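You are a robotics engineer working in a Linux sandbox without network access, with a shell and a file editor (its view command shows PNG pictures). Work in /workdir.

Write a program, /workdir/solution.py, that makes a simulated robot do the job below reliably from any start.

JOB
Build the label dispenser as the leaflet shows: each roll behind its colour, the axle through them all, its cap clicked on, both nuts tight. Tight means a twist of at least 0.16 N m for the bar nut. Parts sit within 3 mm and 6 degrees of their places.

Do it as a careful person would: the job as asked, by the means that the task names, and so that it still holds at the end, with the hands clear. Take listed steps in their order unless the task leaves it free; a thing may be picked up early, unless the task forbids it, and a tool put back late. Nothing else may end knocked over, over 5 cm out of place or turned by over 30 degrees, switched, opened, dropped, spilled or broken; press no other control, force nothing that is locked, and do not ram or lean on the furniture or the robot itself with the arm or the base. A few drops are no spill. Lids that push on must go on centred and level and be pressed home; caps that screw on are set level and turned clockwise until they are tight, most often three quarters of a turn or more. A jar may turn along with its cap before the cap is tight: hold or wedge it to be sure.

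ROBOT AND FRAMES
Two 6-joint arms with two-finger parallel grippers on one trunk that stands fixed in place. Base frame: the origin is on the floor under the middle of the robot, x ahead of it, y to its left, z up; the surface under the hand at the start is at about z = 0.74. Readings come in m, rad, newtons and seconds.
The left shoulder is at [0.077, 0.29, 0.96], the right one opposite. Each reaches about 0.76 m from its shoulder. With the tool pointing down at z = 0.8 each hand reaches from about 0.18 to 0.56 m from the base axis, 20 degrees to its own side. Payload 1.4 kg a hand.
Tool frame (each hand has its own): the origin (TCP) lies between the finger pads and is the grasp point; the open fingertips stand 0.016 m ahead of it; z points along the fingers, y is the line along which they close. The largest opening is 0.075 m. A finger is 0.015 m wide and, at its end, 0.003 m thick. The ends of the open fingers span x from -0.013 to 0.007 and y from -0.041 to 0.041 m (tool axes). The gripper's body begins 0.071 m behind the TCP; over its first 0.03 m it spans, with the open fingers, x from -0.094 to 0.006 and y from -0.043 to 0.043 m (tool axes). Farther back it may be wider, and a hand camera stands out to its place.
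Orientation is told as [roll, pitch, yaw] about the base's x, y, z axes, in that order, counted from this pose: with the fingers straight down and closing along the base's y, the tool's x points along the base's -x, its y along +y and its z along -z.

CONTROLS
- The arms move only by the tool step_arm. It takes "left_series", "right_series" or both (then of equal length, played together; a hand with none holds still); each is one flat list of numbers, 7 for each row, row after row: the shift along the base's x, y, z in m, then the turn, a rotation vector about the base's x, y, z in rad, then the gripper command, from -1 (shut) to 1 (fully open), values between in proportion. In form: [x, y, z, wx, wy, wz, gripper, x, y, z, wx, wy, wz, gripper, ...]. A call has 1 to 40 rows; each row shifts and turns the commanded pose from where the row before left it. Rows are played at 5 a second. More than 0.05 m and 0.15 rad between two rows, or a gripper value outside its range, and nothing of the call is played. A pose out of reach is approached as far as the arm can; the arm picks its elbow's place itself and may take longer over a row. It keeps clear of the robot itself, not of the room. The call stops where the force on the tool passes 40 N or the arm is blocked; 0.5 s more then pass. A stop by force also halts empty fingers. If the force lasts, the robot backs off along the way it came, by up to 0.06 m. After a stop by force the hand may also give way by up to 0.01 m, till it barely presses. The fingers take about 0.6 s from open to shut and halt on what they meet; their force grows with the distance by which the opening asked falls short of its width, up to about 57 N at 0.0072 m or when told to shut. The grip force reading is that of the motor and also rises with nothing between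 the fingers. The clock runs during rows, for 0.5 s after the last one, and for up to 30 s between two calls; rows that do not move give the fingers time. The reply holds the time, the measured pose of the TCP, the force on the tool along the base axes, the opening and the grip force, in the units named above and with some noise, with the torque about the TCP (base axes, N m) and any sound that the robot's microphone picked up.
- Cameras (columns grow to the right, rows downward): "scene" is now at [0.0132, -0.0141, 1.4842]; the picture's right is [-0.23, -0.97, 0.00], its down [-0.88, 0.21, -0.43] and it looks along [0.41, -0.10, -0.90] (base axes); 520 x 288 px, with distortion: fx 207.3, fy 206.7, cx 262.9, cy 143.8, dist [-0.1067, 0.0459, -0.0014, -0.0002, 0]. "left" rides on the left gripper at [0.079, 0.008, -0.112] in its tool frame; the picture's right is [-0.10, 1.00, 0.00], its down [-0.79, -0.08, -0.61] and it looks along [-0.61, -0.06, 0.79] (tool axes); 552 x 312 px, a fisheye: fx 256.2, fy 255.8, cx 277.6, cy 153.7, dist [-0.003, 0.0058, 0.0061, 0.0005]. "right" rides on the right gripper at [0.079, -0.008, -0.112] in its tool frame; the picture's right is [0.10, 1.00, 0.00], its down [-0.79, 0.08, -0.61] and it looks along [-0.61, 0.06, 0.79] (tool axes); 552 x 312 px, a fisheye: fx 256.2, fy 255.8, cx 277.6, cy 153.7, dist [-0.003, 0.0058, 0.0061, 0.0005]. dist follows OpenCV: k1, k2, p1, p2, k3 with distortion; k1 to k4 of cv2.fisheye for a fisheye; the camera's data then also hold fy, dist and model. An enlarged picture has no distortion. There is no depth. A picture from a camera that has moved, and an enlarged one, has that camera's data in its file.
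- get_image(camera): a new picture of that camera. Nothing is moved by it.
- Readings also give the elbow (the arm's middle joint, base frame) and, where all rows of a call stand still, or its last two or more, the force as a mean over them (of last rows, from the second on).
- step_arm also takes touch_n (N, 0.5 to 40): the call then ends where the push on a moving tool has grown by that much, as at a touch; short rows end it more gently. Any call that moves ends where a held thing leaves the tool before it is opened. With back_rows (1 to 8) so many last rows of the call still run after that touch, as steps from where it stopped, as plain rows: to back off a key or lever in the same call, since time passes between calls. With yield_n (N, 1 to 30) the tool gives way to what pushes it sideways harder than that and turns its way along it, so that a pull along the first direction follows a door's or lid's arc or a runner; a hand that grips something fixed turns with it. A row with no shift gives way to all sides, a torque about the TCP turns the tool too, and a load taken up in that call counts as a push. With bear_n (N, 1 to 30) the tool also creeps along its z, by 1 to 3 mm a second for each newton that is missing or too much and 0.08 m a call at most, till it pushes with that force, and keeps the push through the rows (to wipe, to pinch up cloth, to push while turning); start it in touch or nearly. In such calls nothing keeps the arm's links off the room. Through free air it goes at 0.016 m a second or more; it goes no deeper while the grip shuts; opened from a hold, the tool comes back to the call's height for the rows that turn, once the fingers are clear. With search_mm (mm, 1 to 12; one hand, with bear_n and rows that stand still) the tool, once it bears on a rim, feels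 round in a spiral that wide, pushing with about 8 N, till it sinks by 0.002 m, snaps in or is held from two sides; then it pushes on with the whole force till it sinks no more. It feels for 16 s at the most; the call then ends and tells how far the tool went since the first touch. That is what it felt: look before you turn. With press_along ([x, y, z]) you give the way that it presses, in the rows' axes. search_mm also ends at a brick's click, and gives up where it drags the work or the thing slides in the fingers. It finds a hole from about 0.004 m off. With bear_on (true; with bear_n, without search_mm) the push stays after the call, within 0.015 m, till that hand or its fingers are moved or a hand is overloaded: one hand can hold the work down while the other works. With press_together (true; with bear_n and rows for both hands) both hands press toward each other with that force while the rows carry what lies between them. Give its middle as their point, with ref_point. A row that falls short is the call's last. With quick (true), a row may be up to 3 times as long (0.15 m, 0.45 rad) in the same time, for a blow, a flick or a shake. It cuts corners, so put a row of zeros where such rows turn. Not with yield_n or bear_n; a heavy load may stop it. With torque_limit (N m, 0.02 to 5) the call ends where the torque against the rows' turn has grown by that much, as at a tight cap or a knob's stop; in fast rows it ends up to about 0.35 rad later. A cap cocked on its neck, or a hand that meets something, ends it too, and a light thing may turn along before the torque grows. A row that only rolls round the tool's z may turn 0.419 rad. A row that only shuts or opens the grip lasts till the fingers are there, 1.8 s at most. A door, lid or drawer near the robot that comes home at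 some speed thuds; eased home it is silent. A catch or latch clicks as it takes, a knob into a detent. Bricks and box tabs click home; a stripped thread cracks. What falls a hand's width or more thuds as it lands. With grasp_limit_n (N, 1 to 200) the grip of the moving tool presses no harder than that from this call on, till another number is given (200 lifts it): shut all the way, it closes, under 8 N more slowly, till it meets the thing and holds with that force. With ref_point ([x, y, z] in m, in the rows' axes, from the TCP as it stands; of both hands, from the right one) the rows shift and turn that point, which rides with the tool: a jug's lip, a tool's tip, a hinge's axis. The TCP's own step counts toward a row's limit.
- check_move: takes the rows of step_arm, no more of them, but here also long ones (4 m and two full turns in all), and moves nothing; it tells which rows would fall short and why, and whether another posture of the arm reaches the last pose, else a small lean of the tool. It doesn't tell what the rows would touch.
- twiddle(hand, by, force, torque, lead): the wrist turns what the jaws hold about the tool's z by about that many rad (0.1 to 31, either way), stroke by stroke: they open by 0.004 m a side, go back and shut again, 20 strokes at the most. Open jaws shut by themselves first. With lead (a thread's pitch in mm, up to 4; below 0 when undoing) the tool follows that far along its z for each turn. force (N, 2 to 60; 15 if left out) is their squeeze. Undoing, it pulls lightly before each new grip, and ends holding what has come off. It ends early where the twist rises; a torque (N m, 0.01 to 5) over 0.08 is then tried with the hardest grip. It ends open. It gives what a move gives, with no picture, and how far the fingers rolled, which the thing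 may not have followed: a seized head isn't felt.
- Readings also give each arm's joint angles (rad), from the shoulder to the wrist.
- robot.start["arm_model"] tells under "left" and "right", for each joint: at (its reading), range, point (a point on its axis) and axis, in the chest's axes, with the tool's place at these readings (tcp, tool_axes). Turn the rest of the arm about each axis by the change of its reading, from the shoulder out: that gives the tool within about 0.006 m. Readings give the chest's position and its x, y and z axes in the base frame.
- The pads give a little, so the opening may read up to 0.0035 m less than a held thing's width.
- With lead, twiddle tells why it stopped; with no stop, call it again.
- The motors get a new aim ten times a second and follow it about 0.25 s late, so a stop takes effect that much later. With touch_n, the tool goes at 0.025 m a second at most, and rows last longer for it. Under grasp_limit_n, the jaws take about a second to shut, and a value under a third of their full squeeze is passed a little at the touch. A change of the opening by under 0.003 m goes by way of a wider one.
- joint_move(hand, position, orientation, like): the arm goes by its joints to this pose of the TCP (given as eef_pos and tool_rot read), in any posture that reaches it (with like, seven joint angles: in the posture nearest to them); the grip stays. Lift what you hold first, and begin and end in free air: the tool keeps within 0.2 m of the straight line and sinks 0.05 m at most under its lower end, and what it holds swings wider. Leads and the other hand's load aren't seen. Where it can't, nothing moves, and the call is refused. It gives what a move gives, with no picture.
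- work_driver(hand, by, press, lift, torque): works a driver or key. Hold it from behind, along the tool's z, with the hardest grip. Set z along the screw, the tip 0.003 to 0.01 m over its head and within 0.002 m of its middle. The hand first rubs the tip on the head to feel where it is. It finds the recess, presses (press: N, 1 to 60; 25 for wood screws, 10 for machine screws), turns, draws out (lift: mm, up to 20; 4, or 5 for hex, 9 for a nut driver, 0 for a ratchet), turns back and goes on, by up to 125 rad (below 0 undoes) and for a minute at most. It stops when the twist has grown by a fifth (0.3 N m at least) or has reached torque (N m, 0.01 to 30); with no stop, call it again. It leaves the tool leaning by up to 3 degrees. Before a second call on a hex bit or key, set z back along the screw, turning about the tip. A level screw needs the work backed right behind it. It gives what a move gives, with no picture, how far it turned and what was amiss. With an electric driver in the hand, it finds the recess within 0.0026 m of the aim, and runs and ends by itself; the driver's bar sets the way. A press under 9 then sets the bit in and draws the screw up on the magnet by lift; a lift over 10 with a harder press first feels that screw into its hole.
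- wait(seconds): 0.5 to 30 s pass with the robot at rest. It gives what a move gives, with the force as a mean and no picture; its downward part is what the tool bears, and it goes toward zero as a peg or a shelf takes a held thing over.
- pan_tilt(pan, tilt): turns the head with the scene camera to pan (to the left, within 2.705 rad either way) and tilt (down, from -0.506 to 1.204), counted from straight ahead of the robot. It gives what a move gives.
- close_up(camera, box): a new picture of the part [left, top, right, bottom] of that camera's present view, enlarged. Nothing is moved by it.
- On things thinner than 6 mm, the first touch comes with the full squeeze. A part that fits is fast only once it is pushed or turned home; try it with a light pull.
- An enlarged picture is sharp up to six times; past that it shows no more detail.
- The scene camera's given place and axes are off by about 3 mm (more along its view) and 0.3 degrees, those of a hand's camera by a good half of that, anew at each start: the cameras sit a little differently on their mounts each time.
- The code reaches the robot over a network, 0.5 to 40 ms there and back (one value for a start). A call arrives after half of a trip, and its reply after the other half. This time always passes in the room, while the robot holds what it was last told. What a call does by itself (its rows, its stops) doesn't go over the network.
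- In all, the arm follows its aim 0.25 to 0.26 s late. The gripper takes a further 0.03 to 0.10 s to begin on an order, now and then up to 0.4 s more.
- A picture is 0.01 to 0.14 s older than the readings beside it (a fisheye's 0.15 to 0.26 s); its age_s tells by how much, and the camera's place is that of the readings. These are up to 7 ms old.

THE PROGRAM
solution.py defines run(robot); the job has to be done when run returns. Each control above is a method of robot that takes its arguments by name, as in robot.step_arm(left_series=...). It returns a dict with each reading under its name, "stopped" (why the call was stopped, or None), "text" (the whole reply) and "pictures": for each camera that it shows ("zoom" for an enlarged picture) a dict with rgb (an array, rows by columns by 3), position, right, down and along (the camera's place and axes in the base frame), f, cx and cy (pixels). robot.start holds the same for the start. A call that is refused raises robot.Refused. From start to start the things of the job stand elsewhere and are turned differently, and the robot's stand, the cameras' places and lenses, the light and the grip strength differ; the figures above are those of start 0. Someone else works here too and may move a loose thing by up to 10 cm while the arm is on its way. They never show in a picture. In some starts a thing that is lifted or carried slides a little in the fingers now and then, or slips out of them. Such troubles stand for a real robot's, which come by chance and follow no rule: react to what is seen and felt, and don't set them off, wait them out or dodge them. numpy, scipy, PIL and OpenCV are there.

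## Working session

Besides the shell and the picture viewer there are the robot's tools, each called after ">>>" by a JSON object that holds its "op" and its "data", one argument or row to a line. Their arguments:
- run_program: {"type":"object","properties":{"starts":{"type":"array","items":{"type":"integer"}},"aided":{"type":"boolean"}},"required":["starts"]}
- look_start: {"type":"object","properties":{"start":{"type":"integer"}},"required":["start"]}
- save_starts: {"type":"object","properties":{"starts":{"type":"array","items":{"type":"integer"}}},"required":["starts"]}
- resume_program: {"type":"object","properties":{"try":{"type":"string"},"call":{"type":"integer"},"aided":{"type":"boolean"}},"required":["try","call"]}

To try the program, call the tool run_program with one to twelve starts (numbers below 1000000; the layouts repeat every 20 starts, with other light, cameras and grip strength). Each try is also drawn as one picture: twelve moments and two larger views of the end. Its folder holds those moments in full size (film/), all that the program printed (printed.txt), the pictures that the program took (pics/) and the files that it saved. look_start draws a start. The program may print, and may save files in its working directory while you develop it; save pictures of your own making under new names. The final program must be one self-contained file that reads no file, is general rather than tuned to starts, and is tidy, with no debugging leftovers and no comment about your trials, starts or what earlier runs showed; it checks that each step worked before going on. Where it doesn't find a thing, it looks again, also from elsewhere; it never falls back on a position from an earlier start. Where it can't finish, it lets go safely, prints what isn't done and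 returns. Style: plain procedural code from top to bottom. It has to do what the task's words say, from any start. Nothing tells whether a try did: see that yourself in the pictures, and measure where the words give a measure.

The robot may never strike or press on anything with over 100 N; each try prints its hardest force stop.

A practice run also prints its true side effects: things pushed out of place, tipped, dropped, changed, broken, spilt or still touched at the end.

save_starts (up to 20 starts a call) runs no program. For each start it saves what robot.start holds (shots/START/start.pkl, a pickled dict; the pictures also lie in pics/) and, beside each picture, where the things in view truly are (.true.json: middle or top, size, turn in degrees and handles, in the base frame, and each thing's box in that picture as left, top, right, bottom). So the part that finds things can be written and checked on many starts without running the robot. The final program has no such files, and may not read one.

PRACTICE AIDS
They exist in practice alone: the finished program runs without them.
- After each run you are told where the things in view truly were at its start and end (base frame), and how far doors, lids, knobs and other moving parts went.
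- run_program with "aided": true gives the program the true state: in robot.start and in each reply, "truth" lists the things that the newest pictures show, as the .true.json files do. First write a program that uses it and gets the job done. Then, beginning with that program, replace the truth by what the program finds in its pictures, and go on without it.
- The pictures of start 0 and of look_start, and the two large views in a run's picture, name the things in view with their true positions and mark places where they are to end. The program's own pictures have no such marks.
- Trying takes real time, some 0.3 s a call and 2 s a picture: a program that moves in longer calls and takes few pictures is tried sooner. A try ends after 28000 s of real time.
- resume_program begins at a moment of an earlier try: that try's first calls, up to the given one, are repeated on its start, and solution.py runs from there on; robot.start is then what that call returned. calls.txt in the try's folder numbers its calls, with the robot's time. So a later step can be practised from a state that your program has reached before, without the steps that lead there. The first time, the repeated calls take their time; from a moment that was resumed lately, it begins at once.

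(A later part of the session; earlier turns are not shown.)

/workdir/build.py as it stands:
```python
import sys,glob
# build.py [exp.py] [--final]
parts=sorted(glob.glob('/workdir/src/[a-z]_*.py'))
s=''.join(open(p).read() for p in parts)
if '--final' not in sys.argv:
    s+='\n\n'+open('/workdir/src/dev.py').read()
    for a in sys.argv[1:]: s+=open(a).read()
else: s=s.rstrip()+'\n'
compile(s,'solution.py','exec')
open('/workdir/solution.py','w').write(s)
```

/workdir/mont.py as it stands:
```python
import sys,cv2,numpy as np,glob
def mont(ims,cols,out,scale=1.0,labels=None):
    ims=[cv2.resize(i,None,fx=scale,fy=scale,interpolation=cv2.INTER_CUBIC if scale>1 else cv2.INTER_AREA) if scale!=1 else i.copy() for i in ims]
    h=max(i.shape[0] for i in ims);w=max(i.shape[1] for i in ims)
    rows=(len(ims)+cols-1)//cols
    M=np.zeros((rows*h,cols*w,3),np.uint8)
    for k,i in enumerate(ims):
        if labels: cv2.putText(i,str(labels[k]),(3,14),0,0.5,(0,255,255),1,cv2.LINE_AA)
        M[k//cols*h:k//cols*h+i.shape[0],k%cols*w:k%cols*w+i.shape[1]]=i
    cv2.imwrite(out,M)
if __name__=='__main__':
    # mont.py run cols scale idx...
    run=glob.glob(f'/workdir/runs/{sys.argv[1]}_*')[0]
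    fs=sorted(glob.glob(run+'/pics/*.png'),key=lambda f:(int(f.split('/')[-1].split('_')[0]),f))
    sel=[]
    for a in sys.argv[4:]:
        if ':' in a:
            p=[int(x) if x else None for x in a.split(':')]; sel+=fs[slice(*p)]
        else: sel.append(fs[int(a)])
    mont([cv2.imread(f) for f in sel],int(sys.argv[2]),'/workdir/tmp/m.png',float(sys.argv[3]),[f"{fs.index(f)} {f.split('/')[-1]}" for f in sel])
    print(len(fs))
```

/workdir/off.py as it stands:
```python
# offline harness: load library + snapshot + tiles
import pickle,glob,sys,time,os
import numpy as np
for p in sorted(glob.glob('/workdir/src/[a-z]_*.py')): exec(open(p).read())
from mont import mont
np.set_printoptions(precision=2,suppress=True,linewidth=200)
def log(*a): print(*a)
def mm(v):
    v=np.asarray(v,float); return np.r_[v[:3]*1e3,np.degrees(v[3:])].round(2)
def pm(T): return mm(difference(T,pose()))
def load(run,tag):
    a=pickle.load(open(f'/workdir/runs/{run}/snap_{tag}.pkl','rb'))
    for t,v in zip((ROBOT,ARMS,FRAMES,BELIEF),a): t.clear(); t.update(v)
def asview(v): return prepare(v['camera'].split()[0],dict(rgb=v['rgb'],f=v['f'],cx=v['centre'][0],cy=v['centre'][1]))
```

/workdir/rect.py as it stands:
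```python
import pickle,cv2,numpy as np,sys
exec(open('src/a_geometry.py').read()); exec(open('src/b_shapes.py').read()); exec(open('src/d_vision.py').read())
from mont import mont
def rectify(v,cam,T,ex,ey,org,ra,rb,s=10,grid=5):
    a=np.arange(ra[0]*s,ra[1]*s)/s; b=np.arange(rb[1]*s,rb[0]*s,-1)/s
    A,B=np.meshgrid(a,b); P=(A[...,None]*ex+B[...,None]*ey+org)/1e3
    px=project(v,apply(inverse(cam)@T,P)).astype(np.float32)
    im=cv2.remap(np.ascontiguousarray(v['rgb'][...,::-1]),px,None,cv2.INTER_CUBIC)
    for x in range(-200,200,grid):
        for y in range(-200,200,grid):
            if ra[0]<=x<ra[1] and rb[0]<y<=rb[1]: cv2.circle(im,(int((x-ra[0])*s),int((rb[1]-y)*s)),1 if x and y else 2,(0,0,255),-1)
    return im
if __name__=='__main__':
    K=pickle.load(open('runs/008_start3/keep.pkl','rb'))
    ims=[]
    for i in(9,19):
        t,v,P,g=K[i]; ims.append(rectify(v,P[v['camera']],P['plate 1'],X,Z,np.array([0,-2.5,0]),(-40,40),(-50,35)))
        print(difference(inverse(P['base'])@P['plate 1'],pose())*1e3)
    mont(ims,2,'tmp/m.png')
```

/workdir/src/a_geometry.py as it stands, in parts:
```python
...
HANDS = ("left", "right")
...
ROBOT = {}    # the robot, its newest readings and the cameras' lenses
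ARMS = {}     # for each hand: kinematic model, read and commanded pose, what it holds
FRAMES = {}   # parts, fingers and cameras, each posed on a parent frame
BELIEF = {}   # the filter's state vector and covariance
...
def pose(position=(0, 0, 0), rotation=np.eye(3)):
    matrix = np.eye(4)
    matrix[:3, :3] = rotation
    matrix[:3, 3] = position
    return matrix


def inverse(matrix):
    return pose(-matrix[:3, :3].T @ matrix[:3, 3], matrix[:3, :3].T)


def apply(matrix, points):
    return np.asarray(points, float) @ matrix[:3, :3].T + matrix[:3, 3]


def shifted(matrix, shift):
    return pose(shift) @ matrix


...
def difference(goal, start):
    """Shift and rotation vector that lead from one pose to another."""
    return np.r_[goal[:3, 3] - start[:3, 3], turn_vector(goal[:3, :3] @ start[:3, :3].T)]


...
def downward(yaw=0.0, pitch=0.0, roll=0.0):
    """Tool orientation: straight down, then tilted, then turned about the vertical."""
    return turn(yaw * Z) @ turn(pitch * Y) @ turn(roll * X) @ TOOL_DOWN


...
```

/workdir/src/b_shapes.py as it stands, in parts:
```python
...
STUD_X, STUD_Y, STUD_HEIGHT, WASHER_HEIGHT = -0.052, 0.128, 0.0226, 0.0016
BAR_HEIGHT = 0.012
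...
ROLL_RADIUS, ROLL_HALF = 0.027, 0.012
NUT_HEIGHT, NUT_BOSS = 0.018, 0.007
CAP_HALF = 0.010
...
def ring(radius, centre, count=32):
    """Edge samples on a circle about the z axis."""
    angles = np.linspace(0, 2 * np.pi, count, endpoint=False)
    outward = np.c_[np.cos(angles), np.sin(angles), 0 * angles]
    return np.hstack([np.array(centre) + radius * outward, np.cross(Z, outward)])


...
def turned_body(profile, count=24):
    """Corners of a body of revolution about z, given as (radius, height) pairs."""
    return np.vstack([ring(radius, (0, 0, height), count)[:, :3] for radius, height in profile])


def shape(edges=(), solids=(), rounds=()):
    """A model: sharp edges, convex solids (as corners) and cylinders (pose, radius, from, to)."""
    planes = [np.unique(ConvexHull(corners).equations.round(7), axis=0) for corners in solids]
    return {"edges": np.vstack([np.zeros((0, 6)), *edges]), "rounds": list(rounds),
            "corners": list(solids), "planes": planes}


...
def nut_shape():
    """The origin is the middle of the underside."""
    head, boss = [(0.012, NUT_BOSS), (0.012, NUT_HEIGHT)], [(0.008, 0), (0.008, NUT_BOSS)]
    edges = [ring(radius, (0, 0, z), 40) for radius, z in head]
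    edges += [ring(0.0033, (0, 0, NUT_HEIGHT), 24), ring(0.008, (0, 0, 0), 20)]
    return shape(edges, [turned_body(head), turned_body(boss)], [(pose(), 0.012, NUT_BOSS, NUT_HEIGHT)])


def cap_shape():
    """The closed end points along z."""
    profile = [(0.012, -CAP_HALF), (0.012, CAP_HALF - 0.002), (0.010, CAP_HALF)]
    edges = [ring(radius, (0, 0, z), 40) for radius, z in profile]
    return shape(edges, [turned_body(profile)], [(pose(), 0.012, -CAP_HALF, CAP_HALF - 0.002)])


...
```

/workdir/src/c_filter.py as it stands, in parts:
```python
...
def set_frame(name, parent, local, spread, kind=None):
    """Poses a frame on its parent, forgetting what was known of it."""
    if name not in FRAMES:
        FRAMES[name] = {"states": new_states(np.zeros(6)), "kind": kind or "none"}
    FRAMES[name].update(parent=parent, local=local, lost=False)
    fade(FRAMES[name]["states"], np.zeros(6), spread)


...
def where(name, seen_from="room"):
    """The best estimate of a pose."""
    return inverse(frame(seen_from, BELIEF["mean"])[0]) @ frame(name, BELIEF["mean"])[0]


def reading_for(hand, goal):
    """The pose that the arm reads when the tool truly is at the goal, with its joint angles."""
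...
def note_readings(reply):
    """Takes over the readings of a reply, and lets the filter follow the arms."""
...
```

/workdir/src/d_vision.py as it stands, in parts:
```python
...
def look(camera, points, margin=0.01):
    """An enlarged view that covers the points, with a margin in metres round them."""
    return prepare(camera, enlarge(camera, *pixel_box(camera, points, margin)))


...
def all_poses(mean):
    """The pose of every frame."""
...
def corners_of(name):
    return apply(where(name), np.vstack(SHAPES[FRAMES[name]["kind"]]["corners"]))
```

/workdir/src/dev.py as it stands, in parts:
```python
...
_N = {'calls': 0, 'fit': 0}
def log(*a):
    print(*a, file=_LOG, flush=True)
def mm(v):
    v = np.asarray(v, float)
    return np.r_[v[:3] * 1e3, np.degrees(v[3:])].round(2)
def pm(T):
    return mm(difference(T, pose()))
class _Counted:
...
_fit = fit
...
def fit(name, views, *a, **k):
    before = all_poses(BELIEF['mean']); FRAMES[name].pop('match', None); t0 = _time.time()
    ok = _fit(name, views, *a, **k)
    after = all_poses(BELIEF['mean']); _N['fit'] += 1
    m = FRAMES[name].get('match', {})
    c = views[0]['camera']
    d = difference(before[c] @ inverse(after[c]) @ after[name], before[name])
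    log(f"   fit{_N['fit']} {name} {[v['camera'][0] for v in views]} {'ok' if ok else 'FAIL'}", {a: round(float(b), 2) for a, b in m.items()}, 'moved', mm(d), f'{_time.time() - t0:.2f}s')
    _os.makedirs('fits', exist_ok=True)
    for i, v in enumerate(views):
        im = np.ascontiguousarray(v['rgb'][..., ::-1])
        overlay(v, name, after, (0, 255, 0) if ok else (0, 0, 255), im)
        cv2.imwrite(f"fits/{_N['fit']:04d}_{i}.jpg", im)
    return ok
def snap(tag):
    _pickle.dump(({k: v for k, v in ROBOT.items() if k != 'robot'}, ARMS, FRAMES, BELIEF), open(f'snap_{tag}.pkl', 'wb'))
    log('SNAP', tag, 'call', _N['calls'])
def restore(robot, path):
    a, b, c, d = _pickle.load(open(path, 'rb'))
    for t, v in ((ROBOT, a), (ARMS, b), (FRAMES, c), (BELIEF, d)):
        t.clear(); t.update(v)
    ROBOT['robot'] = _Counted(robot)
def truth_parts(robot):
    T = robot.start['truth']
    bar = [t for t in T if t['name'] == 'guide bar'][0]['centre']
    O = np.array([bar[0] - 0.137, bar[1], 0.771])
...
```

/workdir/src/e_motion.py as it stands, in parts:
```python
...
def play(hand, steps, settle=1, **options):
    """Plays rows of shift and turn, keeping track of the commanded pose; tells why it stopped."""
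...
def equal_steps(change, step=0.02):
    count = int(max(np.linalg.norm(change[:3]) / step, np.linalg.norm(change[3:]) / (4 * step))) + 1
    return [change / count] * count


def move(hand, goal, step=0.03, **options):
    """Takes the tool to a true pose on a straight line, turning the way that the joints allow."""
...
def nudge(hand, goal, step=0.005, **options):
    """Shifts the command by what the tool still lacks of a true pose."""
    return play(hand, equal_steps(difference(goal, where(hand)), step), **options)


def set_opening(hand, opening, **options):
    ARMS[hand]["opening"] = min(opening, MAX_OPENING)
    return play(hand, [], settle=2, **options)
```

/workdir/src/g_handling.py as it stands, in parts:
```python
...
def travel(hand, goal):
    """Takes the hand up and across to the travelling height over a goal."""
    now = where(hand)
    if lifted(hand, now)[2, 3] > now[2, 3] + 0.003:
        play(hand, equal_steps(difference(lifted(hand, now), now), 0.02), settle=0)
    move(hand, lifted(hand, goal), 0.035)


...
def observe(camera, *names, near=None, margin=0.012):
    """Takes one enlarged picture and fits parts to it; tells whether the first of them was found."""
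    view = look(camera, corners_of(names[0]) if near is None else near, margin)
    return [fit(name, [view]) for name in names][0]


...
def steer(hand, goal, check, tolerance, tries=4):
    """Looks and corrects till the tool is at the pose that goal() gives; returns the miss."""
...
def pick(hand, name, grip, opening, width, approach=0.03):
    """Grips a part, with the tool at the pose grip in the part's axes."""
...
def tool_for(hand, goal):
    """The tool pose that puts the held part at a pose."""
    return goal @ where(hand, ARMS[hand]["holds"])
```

```bash
cd /workdir && python3 - <<'E'
p='src/dev.py'; s=open(p).read()
s=s.replace("    ROBOT['robot'] = _Counted(robot)\n","    ROBOT['robot'] = _Counted(robot)\n    for e in FRAMES.values(): e.setdefault('lost', False)\n    _N['calls'] = ROBOT.get('ncalls', 0)\n")
s=s.replace("def snap(tag):\n","def snap(tag):\n    ROBOT['ncalls'] = _N['calls']\n")
s=s.replace("""{a: round(float(b), 2) for a, b in m.items()}, 'moved', mm(d), f'{_time.time() - t0:.2f}s')""","""' '.join(f'{b:.3g}' for b in m.values()), 'moved', mm(d).round(1))""")
s+='''KEEP = []
def keepv(tag, v):
    KEEP.append((tag, {k: v[k] for k in ('rgb', 'f', 'centre', 'camera')}, all_poses(BELIEF['mean']), {h: ARMS[h]['gap'] for h in HANDS}))
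    _pickle.dump(KEEP, open('keep.pkl', 'wb'))
'''
open(p,'w').write(s)
E
cat > exp4.py <<'E'


def run(robot):
    restore(robot,'/workdir/runs/009_start3/snap_bar.pkl'); _N['calls']=62
    set_frame('bar','base',pose((STUD_X,0,WASHER_HEIGHT+BAR_HEIGHT/2)),[0.0003,0.0005,0.0002,0.001,0.001,0.002])
    for n,p in(('nut 1',(0.1168,0.2747,-0.022)),('nut 2',(0.1092,0.327,-0.022))):
        set_frame(n,'room',where('base')@pose(p),[0.003,0.003,0.002,0.02,0.02,0.001],'nut')
    hand='left'; name='nut 1'
    g=pose((0,0,0.022),downward(0))
    travel(hand,where(name)@g); v=look(hand,corners_of(name)); fit(name,[v]); keepv('nut',v)
    pick(hand,name,g,0.045,0.024)
    seat=pose((STUD_X,STUD_Y,STUD_HEIGHT))
    over=lambda h: tool_for(hand,where('base')@shifted(seat,h*Z))
    travel(hand,over(0))
    def check():
        v=look(hand,[apply(where('base'),seat[:3,3])],0.05)
        fit('base',[v]); fit('bar',[v]); fit(name,[v]); return v
    keepv('held',check())
    move('right',where('base')@pose((-0.052,-0.0,0.06),downward(1.57,-0.7)),settle=2); observe('right','base')
    move(hand,over(0.008),0.02)
    steer(hand,lambda:over(0.004),check,0.0005,5)
    v=look('right',corners_of(name),0.015); keepv('side',v); keepv('held',check())
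    snap('over')
    for k in range(3):
        play(hand,[np.r_[-0.002*Z,0,0,0]]*2); check(); log('nut',pm(inverse(seat)@where(name,'base')))
        v=look('right',corners_of(name),0.015); keepv('side',v)
    snap('on')
E
python3 build.py exp4.py
```

```text
(no output)
```

>>> {"op": "resume_program", "data": {
  "try": "009_start3",
  "call": 62,
  "aided": true
}}

```text
start 3: the program ran to its end; ended at 81 s after 33 calls; force stops 0; side effects: ld nut0 is still touched; picture: runs/011_start3/film.png
truly, at the start (base frame, m): end plate middle [0.307, 0.332, 0.787], turned -90.0 degrees; divider middle [0.307, 0.406, 0.787], turned -90.0 degrees; divider middle [0.307, 0.184, 0.787], turned -90.0 degrees; divider middle [0.307, 0.295, 0.787], turned -90.0 degrees; divider middle [0.307, 0.369, 0.787], turned -90.0 degrees; divider middle [0.307, 0.258, 0.787], turned -90.0 degrees; end plate middle [0.307, 0.221, 0.787], turned -90.0 degrees; red label roll middle [0.282, -0.375, 0.779], turned -51.0 degrees; orange label roll middle [0.397, -0.215, 0.779], turned -51.0 degrees; yellow label roll middle [0.282, -0.295, 0.779], turned -51.0 degrees; green label roll middle [0.282, -0.215, 0.779], turned -51.0 degrees; blue label roll middle [0.397, -0.375, 0.779], turned -51.0 degrees; purple label roll middle [0.397, -0.295, 0.779], turned -51.0 degrees; axle middle [0.417, -0.004, 0.768], turned -19.0 degrees; guide bar middle [0.469, 0.0, 0.765], turned -90.0 degrees; axle cap middle [0.432, 0.16, 0.759], turned 33.0 degrees
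truly, at the end (base frame, m): end plate middle [0.307, 0.332, 0.787], turned -90.0 degrees; divider middle [0.307, 0.406, 0.787], turned -90.0 degrees; divider middle [0.307, 0.184, 0.787], turned -90.0 degrees; divider middle [0.307, 0.295, 0.787], turned -90.0 degrees; divider middle [0.307, 0.369, 0.787], turned -90.0 degrees; divider middle [0.307, 0.258, 0.787], turned -90.0 degrees; end plate middle [0.307, 0.221, 0.787], turned -90.0 degrees; red label roll middle [0.282, -0.375, 0.779], turned 0.0 degrees; orange label roll middle [0.397, -0.215, 0.779], turned 0.0 degrees; yellow label roll middle [0.282, -0.295, 0.779], turned 0.0 degrees; green label roll middle [0.282, -0.215, 0.779], turned -1.0 degrees; blue label roll middle [0.397, -0.375, 0.779], turned -1.0 degrees; purple label roll middle [0.397, -0.295, 0.779], turned 0.0 degrees; axle middle [0.417, -0.004, 0.768], turned -28.0 degrees; guide bar middle [0.28, -0.001, 0.779], turned -90.0 degrees; axle cap middle [0.432, 0.16, 0.759], turned 33.0 degrees
```

```bash
cd /workdir && cut -c1-200 runs/011_start3/log.txt; cat > kv.py <<'E'
import pickle,cv2,numpy as np,sys,glob
from mont import mont
K=pickle.load(open(sorted(glob.glob(f'runs/{sys.argv[1]}*'))[0]+'/keep.pkl','rb'))
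print([(i,k[0]) for i,k in enumerate(K)])
idx=[int(a) for a in sys.argv[4:]] or range(len(K))
mont([np.ascontiguousarray(K[i][1]['rgb'][...,::-1]) for i in idx],int(sys.argv[2]),'tmp/m.png',float(sys.argv[3]),[f'{i} {K[i][0]}' for i in idx])
E
python3 kv.py 011 3 1 0 1 2 3 4 6
```

```text
#63 t=57.5 step_arm left n=10 d=[ 203.6  -202.37 -109.57    1.25    0.32   -0.16]  p [0.448, 0.2734, 0.8625] F [-6.3, -0.1, -1.1] M [-0.05, -0.05, -0.05] gap 0.0353 
   fit1 nut 1 ['l'] FAIL 0.489 94 0.782 moved [ 0. -0.  0. -0. -0. -0.]
#65 t=58.8 step_arm left n=2 d=[-0.07  0.2  -0.11  0.03 -0.03 -0.  ]  p [0.4479, 0.2736, 0.8621] F [-4.2, 0.0, -0.9] M [0.01, -0.01, -0.02] gap 0.045 
   fit2 nut 1 ['l'] ok 0.564 94 0.787 moved [-1.2  1.4  0.   0.4  0.8  0. ]
#67 t=60.4 step_arm left n=5 d=[ -0.57   1.08 -60.64   0.34   0.75   0.02]  p [0.4463, 0.2739, 0.8015] F [-0.4, -0.4, 1.2] M [-0.04, 0.05, -0.06] gap 0.045 
   fit3 nut 1 ['l'] ok 0.579 95 0.858 moved [-0.  -1.  -0.1  0.1 -0.2 -0.1]
      steer [ 0.45  0.86 -0.41  0.24  0.05  0.11]
#69 t=62.2 step_arm left n=5 d=[  0.45   0.86 -30.41   0.24   0.05   0.11]  p [0.447, 0.2752, 0.7704] F [-1.2, -0.6, 0.4] M [-0.06, 0.0, 0.01] gap 0.045 
   fit4 nut 1 ['l'] ok 0.542 96 0.457 moved [ 0.2 -0.1 -0.3 -0.  -0.1 -0. ]
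      steer [-0.14 -0.1   0.43  0.04 -0.49  0.08]
#71 t=63.5 step_arm left n=2 d=[0. 0. 0. 0. 0. 0.]  p [0.447, 0.2757, 0.7705] F [1.1, -0.5, 1.9] M [0.02, -0.04, -0.02] gap 0.0227 
#72 t=65.0 step_arm left n=5 d=[ 0.  0. 97.  0.  0.  0.]  p [0.4477, 0.2763, 0.864] F [-0.9, -0.5, -1.9] M [0.0, -0.04, 0.01] gap 0.0227 
#73 t=67.2 step_arm left n=8 d=[-166.85 -145.72    0.26    0.4    -0.64   -0.26]  p [0.2793, 0.1313, 0.8668] F [4.4, -3.0, -0.8] M [-0.03, 0.02, -0.07] gap 0.0227 
   fit5 base ['l'] ok 0.988 170 0.985 moved [ 1.4  0.  -0.5  0.1 -0.2 -0. ]
   fit6 bar ['l'] ok 0.959 97 2.64 moved [-0.4 -0.8 -0.  -0.   0.   0.2]
   fit7 nut 1 ['l'] ok 0.536 69 1.3 moved [ 0.4  0.8  0.2 -0.2 -1.  -0. ]
#75 t=71.9 step_arm right n=20 d=[  25.67  483.73 -132.65   26.61  -27.63   89.95]  p [0.2778, 0.0079, 0.8412] F [-2.9, -2.1, 0.7] M [0.01, -0.02, -0.06] gap 0.0749 
   fit8 base ['r'] ok 0.955 332 1.94 moved [-1.2  0.6 -2.5 -0.3  0.4 -0. ]
#77 t=73.4 step_arm left n=4 d=[  0.88  -0.87 -45.45   0.27   0.9   -0.  ]  p [0.2813, 0.1304, 0.8231] F [-1.1, -0.2, 1.2] M [0.03, 0.01, -0.01] gap 0.0227 
   fit9 base ['l'] ok 0.982 168 1.67 moved [ 0.1  1.  -1.1  0.2  0.  -0.1]
   fit10 bar ['l'] ok 0.77 100 0.608 moved [-0.   0.   0.2  0.   0.1  0. ]
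   fit11 nut 1 ['l'] ok 0.638 69 0.6 moved [ 0.1 -0.  -0.  -0.1 -0.3 -0.1]
      steer [ 0.4   0.61 -4.91  0.22  0.65 -0.  ]
#79 t=74.6 step_arm left n=2 d=[ 0.4   0.61 -4.91  0.22  0.65 -0.  ]  p [0.2811, 0.1321, 0.8167] F [-4.8, 1.6, -0.5] M [0.0, -0.06, 0.07] gap 0.0227 
   fit12 base ['l'] ok 0.988 168 2.06 moved [-0.9  0.6 -1.7  0.2  0.2 -0.1]
   fit13 bar ['l'] ok 0.722 97 1.37 moved [ 0.2 -0.   0.2  0.   0.1  0.1]
   fit14 nut 1 ['l'] ok 0.609 69 0.45 moved [ 0.1 -0.  -0.1 -0.1 -0.2 -0. ]
      steer [ 0.17 -0.88  0.89 -0.06  0.29 -0.08]
#81 t=75.7 step_arm left n=2 d=[ 0.17 -0.88  0.89 -0.06  0.29 -0.08]  p [0.2825, 0.1301, 0.8176] F [-2.6, 1.8, 0.6] M [0.01, -0.06, 0.02] gap 0.0227 
   fit15 base ['l'] ok 0.994 160 2.96 moved [-0.8 -2.   1.3 -0.2 -0.1 -0.3]
   fit16 bar ['l'] ok 0.763 97 1.02 moved [-0.1  0.1  0.2 -0.   0.   0. ]
   fit17 nut 1 ['l'] ok 0.667 69 0.35 moved [ 0.  -0.  -0.  -0.1 -0.1 -0. ]
      steer [-1.26 -0.13  0.98 -0.05  0.44 -0.05]
#83 t=76.8 step_arm left n=2 d=[-1.26 -0.13  0.98 -0.05  0.44 -0.05]  p [0.2808, 0.1301, 0.8182] F [-0.6, -0.2, -1.1] M [0.0, -0.05, -0.02] gap 0.0227 
   fit18 base ['l'] ok 0.994 162 1.12 moved [-0.3  0.7 -0.1  0.1  0.   0. ]
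   fit19 bar ['l'] ok 0.832 95 0.76 moved [-0.1  0.1  0.2  0.   0.1  0. ]
   fit20 nut 1 ['l'] ok 0.667 69 0.302 moved [ 0.  -0.  -0.  -0.1 -0.1 -0. ]
      steer [-0.25 -0.15  0.92 -0.09 -0.04  0.  ]
   fit21 base ['l'] ok 0.988 162 0.353 moved [-0.  0.  0. -0.  0. -0.]
   fit22 bar ['l'] ok 0.821 95 0.475 moved [-0.   0.   0.1  0.   0.   0. ]
   fit23 nut 1 ['l'] ok 0.609 69 0.263 moved [ 0.  -0.  -0.  -0.  -0.1 -0. ]
SNAP over call 86
#87 t=78.3 step_arm left n=3 d=[ 0.  0. -4.  0.  0.  0.]  p [0.2807, 0.1303, 0.8156] F [-0.8, 0.1, 1.1] M [0.05, 0.0, -0.01] gap 0.0227 
   fit24 base ['l'] ok 0.994 162 1.32 moved [-0.1 -0.5  0.  -0.  -0.  -0.1]
   fit25 bar ['l'] ok 0.785 93 0.607 moved [-0.  -0.   0.1  0.   0.   0. ]
   fit26 nut 1 ['l'] ok 0.681 69 0.263 moved [ 0. -0. -0. -0. -0. -0.]
nut [ 0.17 -0.01  0.49  0.11 -0.04 -0.02]
#90 t=79.7 step_arm left n=3 d=[ 0.  0. -4.  0.  0.  0.]  p [0.2807, 0.1306, 0.8126] F [-0.7, 0.8, 7.1] M [-0.14, -0.22, 0.03] gap 0.0227 
   fit27 base ['l'] ok 0.994 164 1.31 moved [ 0.6  0.2 -0.3  0.  -0.1  0. ]
   fit28 bar ['l'] ok 0.696 92 0.531 moved [ 0.  -0.   0.1  0.   0.   0. ]
   fit29 nut 1 ['l'] ok 0.522 69 0.418 moved [ 0.  -0.  -0.  -0.  -0.1 -0. ]
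nut [-0.54  0.22 -2.1   0.03  0.1  -0.21]
#93 t=81.1 step_arm left n=3 d=[ 0.  0. -4.  0.  0.  0.]  p [0.2804, 0.1305, 0.812] F [1.4, -0.1, 16.6] M [0.03, -0.25, 0.01] gap 0.0227 
   fit30 base ['l'] ok 0.994 162 1.95 moved [-0.5  0.3 -0.9  0.1  0.1 -0. ]
   fit31 bar ['l'] ok 0.707 92 0.548 moved [ 0.  -0.   0.1  0.   0.   0. ]
   fit32 nut 1 ['l'] ok 0.536 69 0.399 moved [ 0.  -0.  -0.  -0.  -0.1 -0. ]
nut [-0.48  0.18 -2.39 -0.12  0.13 -0.25]
SNAP on call 95
[(0, 'nut'), (1, 'held'), (2, 'side'), (3, 'held'), (4, 'side'), (5, 'side'), (6, 'side')]
```

View /workdir/tmp/m.png

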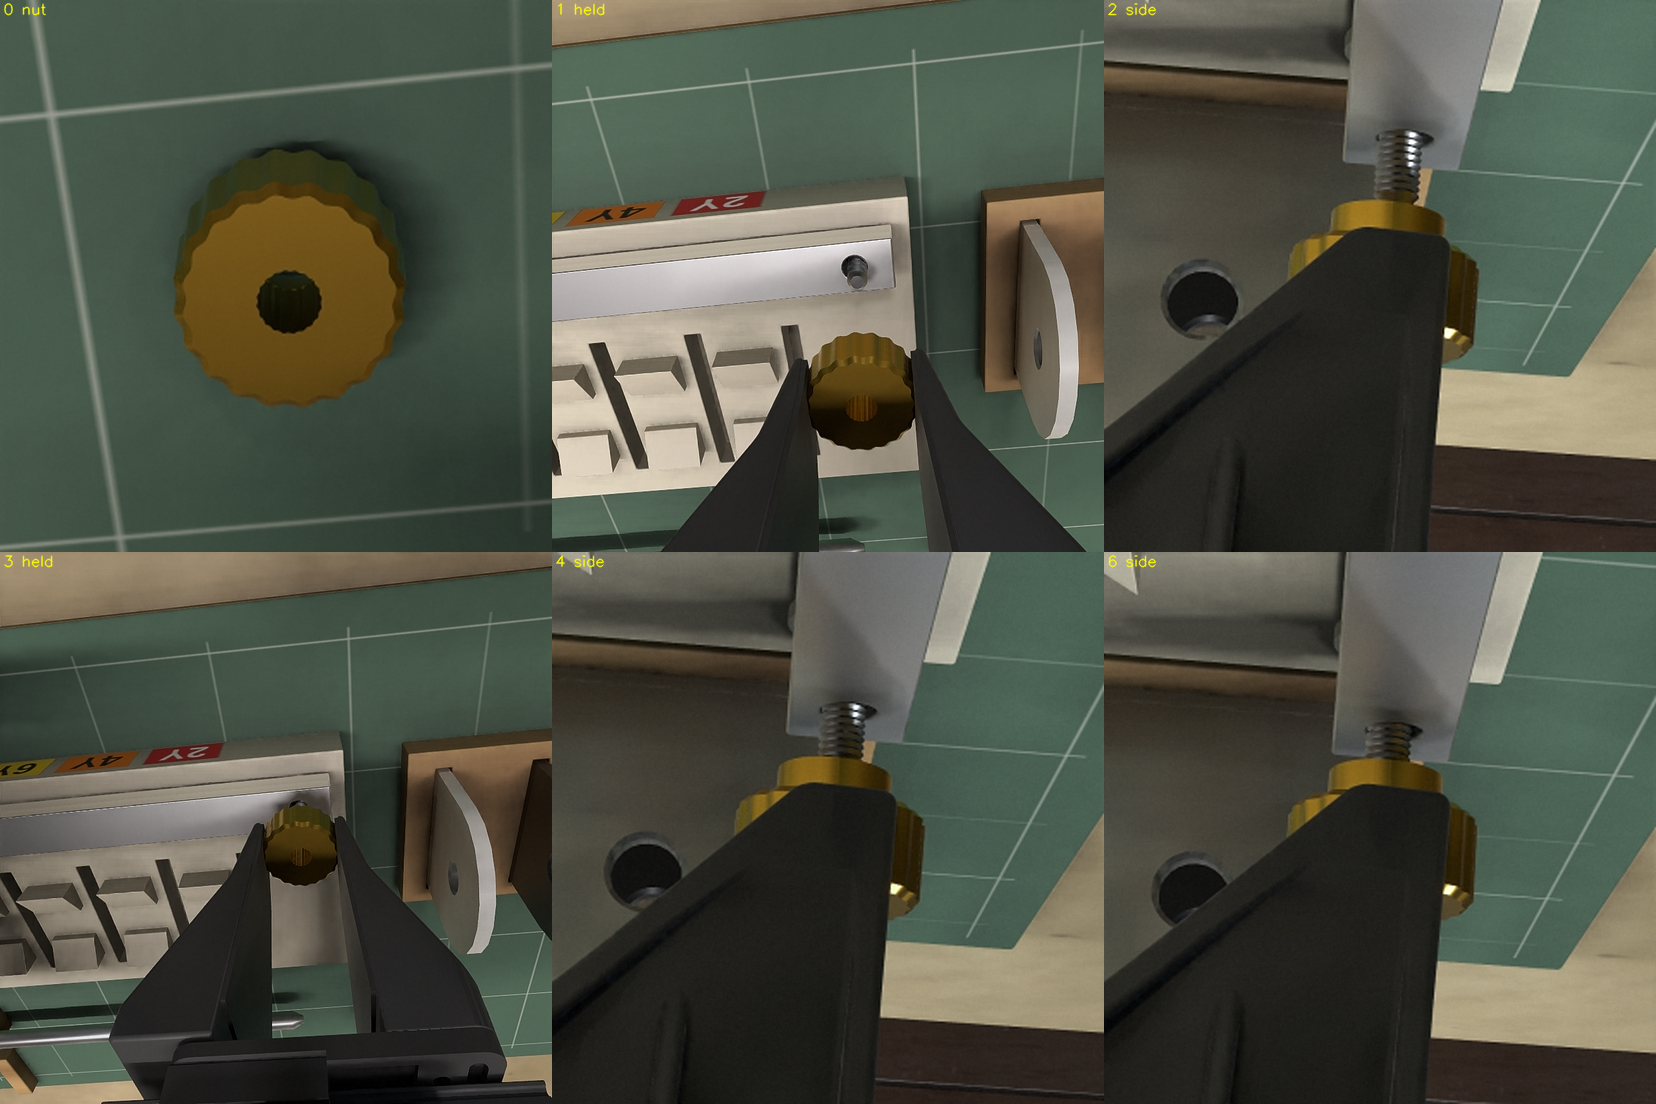

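```bash
cd /workdir && cat > exp5.py <<'E'


def run(robot):
    restore(robot,'/workdir/runs/011_start3/snap_on.pkl')
    hand='left'; name='nut 1'; r=ROBOT['robot']
    P=corners_of(name)
    play(hand,[np.r_[0.004*Z,0,0,0]])
    for k in range(6):
        rep=r.twiddle(hand=hand,by=6.3 if k else 3.0,lead=1.0,torque=0.3); note_readings(rep)
        log(rep['left_tool_rot'],rep['left_joint angles'],rep['stopped'])
        keepv('side',look('right',P,0.015))
        if rep['stopped']: break
    snap('tw')
E
python3 build.py exp5.py
```

```text
(no output)
```

>>> {"op": "resume_program", "data": {
  "try": "011_start3",
  "call": 95,
  "aided": true
}}

```text
start 3: the program ran to its end; ended at 156 s after 3 calls; force stops 0; side effects: none; picture: runs/012_start3/film.png
truly, at the start (base frame, m): end plate middle [0.307, 0.332, 0.787], turned -90.0 degrees; divider middle [0.307, 0.406, 0.787], turned -90.0 degrees; divider middle [0.307, 0.184, 0.787], turned -90.0 degrees; divider middle [0.307, 0.295, 0.787], turned -90.0 degrees; divider middle [0.307, 0.369, 0.787], turned -90.0 degrees; divider middle [0.307, 0.258, 0.787], turned -90.0 degrees; end plate middle [0.307, 0.221, 0.787], turned -90.0 degrees; red label roll middle [0.282, -0.375, 0.779], turned -51.0 degrees; orange label roll middle [0.397, -0.215, 0.779], turned -51.0 degrees; yellow label roll middle [0.282, -0.295, 0.779], turned -51.0 degrees; green label roll middle [0.282, -0.215, 0.779], turned -51.0 degrees; blue label roll middle [0.397, -0.375, 0.779], turned -51.0 degrees; purple label roll middle [0.397, -0.295, 0.779], turned -51.0 degrees; axle middle [0.417, -0.004, 0.768], turned -19.0 degrees; guide bar middle [0.469, 0.0, 0.765], turned -90.0 degrees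; axle cap middle [0.432, 0.16, 0.759], turned 33.0 degrees
truly, at the end (base frame, m): end plate middle [0.307, 0.332, 0.787], turned -90.0 degrees; divider middle [0.307, 0.406, 0.787], turned -90.0 degrees; divider middle [0.307, 0.184, 0.787], turned -90.0 degrees; divider middle [0.307, 0.295, 0.787], turned -90.0 degrees; divider middle [0.307, 0.369, 0.787], turned -90.0 degrees; divider middle [0.307, 0.258, 0.787], turned -90.0 degrees; end plate middle [0.307, 0.221, 0.787], turned -90.0 degrees; red label roll middle [0.282, -0.375, 0.779], turned -1.0 degrees; orange label roll middle [0.397, -0.215, 0.779], turned 0.0 degrees; yellow label roll middle [0.282, -0.295, 0.779], turned 0.0 degrees; green label roll middle [0.282, -0.215, 0.779], turned 0.0 degrees; blue label roll middle [0.397, -0.375, 0.779], turned 0.0 degrees; purple label roll middle [0.397, -0.295, 0.779], turned 0.0 degrees; axle middle [0.417, -0.004, 0.768], turned -21.0 degrees; guide bar middle [0.28, -0.001, 0.779], turned -90.0 degrees; axle cap middle [0.432, 0.16, 0.759], turned 33.0 degrees
```

```bash
cd /workdir && cut -c1-700 runs/012_start3/log.txt; python3 kv.py 012 3 1; cat runs/012_start3/printed.txt; tail -3 runs/012_start3/calls.txt | cut -c1-300
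```

```text
#96 t=82.2 step_arm left n=2 d=[0. 0. 4. 0. 0. 0.]  p [0.2805, 0.1303, 0.8125] F [-1.9, 0.9, 6.2] M [-0.01, -0.17, -0.01] gap 0.0227 
#97 t=155.7 twiddle left n=0 d=[0. 0. 0. 0. 0. 0.] {'by': 3.0, 'lead': 1.0, 'torque': 0.3} p [0.2811, 0.135, 0.8598] F [-1.0, 2.4, -0.9] M [-0.05, -0.04, 0.01] gap 0.0 fingers rolled: 0.559 | strokes: 3 | stopped: the grip shut on nothing
[-0.068, 0.071, -1.41] [0.735, 0.337, 0.0, 1.941, 0.963, 1.562, -0.672] the grip shut on nothing
SNAP tw call 98
[(0, 'side')]
96 82.2 s step_arm
97 155.7 s twiddle
98 155.8 s close_up
```

View /workdir/tmp/m.png

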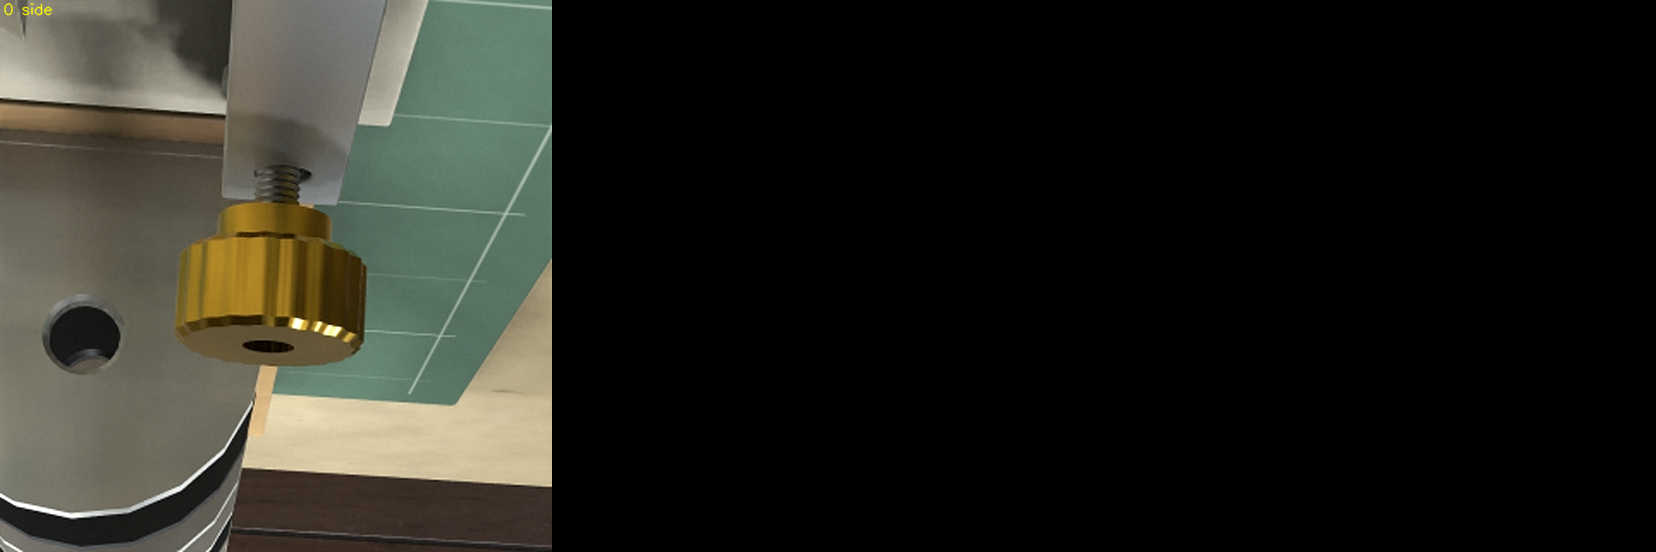

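```bash
cd /workdir && cat > t3.py <<'E'
exec(open('off.py').read())
from rect import rectify
t,v,P,g=pickle.load(open('runs/012_start3/keep.pkl','rb'))[0]
T=P['base']@pose((STUD_X,STUD_Y,0.0136))
eye=apply(inverse(T),P['right camera'][:3,3]); print(eye, np.degrees(np.arctan2(eye[2],np.hypot(*eye[:2]))))
mont([rectify(v,P['right camera'],T,X,Z,np.zeros(3),(-16,16),(-4,30),22,1)],1,'tmp/m.png')
E
python3 t3.py
```

```text
[ 0.01 -0.26  0.09] 18.237273809363835
```

View /workdir/tmp/m.png

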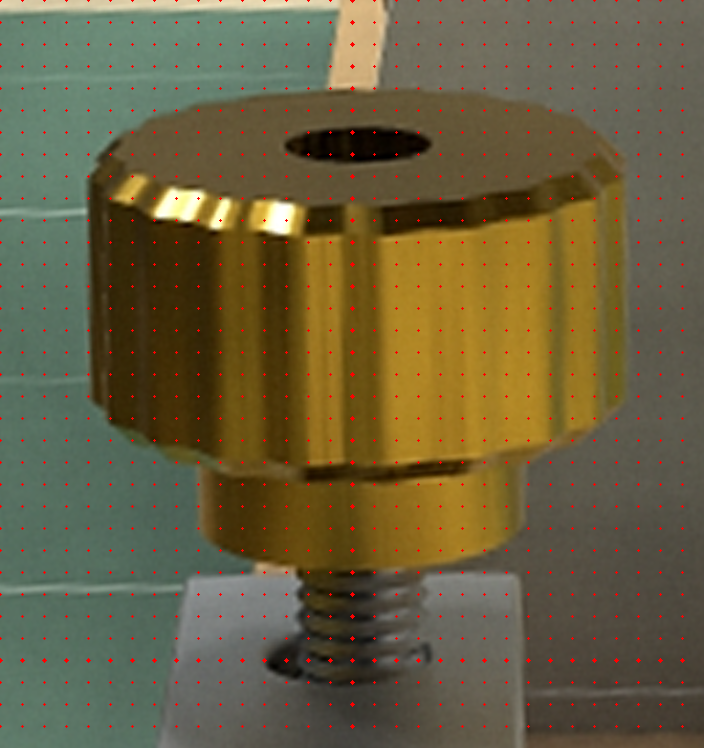

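```bash
cd /workdir && python3 - <<'E'
p='src/b_shapes.py'; s=open(p).read()
s=s.replace("NUT_HEIGHT, NUT_BOSS = 0.018, 0.007","NUT_HEIGHT, NUT_BOSS, NUT_PITCH = 0.017, 0.005, 0.001")
a=s.index("    head, boss = "); b=s.index("def cap_shape")
s=s[:a]+'''    head = [(0.0118, NUT_BOSS + 0.0004), (0.0118, NUT_HEIGHT - 0.001), (0.0109, NUT_HEIGHT)]
    boss = [(0.0073, 0), (0.0073, NUT_BOSS)]
    edges = [ring(radius, (0, 0, z), 40) for radius, z in head[:2]]
    edges += [ring(0.0033, (0, 0, NUT_HEIGHT), 32), ring(0.0073, (0, 0, 0), 20)]
    return shape(edges, [turned_body(head), turned_body(boss)], [(pose(), 0.012, head[0][1], head[1][1])])


'''+s[b:]
open(p,'w').write(s)
p='src/e_motion.py'; s=open(p).read()
s=s.replace('''def set_opening(''','''def follow(hand, goals, **options):
    """Takes the tool along true poses that lie close together, from the first one, where it is."""
    readings = [reading_for(hand, goal)[0] for goal in goals]
    return play(hand, [difference(after, before) for before, after in itertools.pairwise(readings)], **options)


def set_opening(''')
open(p,'w').write(s)
E
cat > exp5.py <<'E'


def run(robot):
    restore(robot,'/workdir/runs/011_start3/snap_on.pkl')
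    hand='left'; name='nut 1'; r=ROBOT['robot']
    P=corners_of(name)
    play(hand,[np.r_[0.004*Z,0,0,0]])
    play('right',equal_steps(np.array([0,-0.12,0,0,0,0])))
    observe('right','base')
    stud=np.array([STUD_X,STUD_Y,WASHER_HEIGHT+BAR_HEIGHT])
    def grip(yaw,h): return where('base')@pose(stud+(h+0.022)*Z,downward(yaw))
    yaws=[y for y in np.arange(-3,3,0.1) if reading_for(hand,grip(y,0))[2]>0.2]
    hi,lo=max(yaws),min(yaws); log(hi,lo)
    def check():
        v=look(hand,[apply(where('base'),stud)],0.06)
        _fit('base',[v]); _fit('bar',[v]); _fit(name,[v]); log('nut',pm(inverse(pose(stud))@where(name,'base')),FRAMES[name]['match']['share'])
    h=0.0066; yaw=0
    for k in range(14):
        if h<0.0012: snap('near'); break
        n=int((yaw-lo)/0.13)+1
        ys=np.linspace(yaw,lo,n+1)
        why=follow(hand,[grip(y,h-(yaw-y)/2/np.pi*NUT_PITCH) for y in ys],torque_limit=0.3)
        h-=(yaw-lo)/2/np.pi*NUT_PITCH
        if why: snap('near'); break
        ARMS[hand]['holds']=None
        set_frame(name,'base',pose(stud+h*Z),[0.0003,0.0003,0.001,0.02,0.02,0.001])
        set_opening(hand,0.034); check(); h=where(name,'base')[2,3]-stud[2]
        if k%3==0: keepv('side',look('right',P,0.015))
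        nudge(hand,grip(lo,h))
        follow(hand,[grip(y,h) for y in np.linspace(lo,hi,int((hi-lo)/0.14)+2)])
        steer(hand,lambda:grip(hi,h),check,0.001,2); yaw=hi
        set_opening(hand,0,grasp_limit_n=20)
    keepv('side',look('right',P,0.015))
E
python3 build.py exp5.py
```

```text
(no output)
```

>>> {"op": "resume_program", "data": {
  "try": "011_start3",
  "call": 95,
  "aided": true
}}

```text
start 3: the program ran to its end; ended at 256 s after 92 calls; force stops 0; side effects: ld nut0 is still touched; picture: runs/013_start3/film.png
truly, at the start (base frame, m): end plate middle [0.307, 0.332, 0.787], turned -90.0 degrees; divider middle [0.307, 0.406, 0.787], turned -90.0 degrees; divider middle [0.307, 0.184, 0.787], turned -90.0 degrees; divider middle [0.307, 0.295, 0.787], turned -90.0 degrees; divider middle [0.307, 0.369, 0.787], turned -90.0 degrees; divider middle [0.307, 0.258, 0.787], turned -90.0 degrees; end plate middle [0.307, 0.221, 0.787], turned -90.0 degrees; red label roll middle [0.282, -0.375, 0.779], turned -51.0 degrees; orange label roll middle [0.397, -0.215, 0.779], turned -51.0 degrees; yellow label roll middle [0.282, -0.295, 0.779], turned -51.0 degrees; green label roll middle [0.282, -0.215, 0.779], turned -51.0 degrees; blue label roll middle [0.397, -0.375, 0.779], turned -51.0 degrees; purple label roll middle [0.397, -0.295, 0.779], turned -51.0 degrees; axle middle [0.417, -0.004, 0.768], turned -19.0 degrees; guide bar middle [0.469, 0.0, 0.765], turned -90.0 degrees; axle cap middle [0.432, 0.16, 0.759], turned 33.0 degrees
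truly, at the end (base frame, m): end plate middle [0.307, 0.332, 0.787], turned -90.0 degrees; divider middle [0.307, 0.406, 0.787], turned -90.0 degrees; divider middle [0.307, 0.184, 0.787], turned -90.0 degrees; divider middle [0.307, 0.295, 0.787], turned -90.0 degrees; divider middle [0.307, 0.369, 0.787], turned -90.0 degrees; divider middle [0.307, 0.258, 0.787], turned -90.0 degrees; end plate middle [0.307, 0.221, 0.787], turned -90.0 degrees; red label roll middle [0.282, -0.375, 0.779], turned 0.0 degrees; orange label roll middle [0.397, -0.215, 0.779], turned 0.0 degrees; yellow label roll middle [0.282, -0.295, 0.779], turned 0.0 degrees; green label roll middle [0.282, -0.215, 0.779], turned 0.0 degrees; blue label roll middle [0.397, -0.375, 0.779], turned 0.0 degrees; purple label roll middle [0.397, -0.295, 0.779], turned 0.0 degrees; axle middle [0.417, -0.004, 0.768], turned -21.0 degrees; guide bar middle [0.28, -0.001, 0.779], turned -90.0 degrees; axle cap middle [0.432, 0.16, 0.759], turned 33.0 degrees
```

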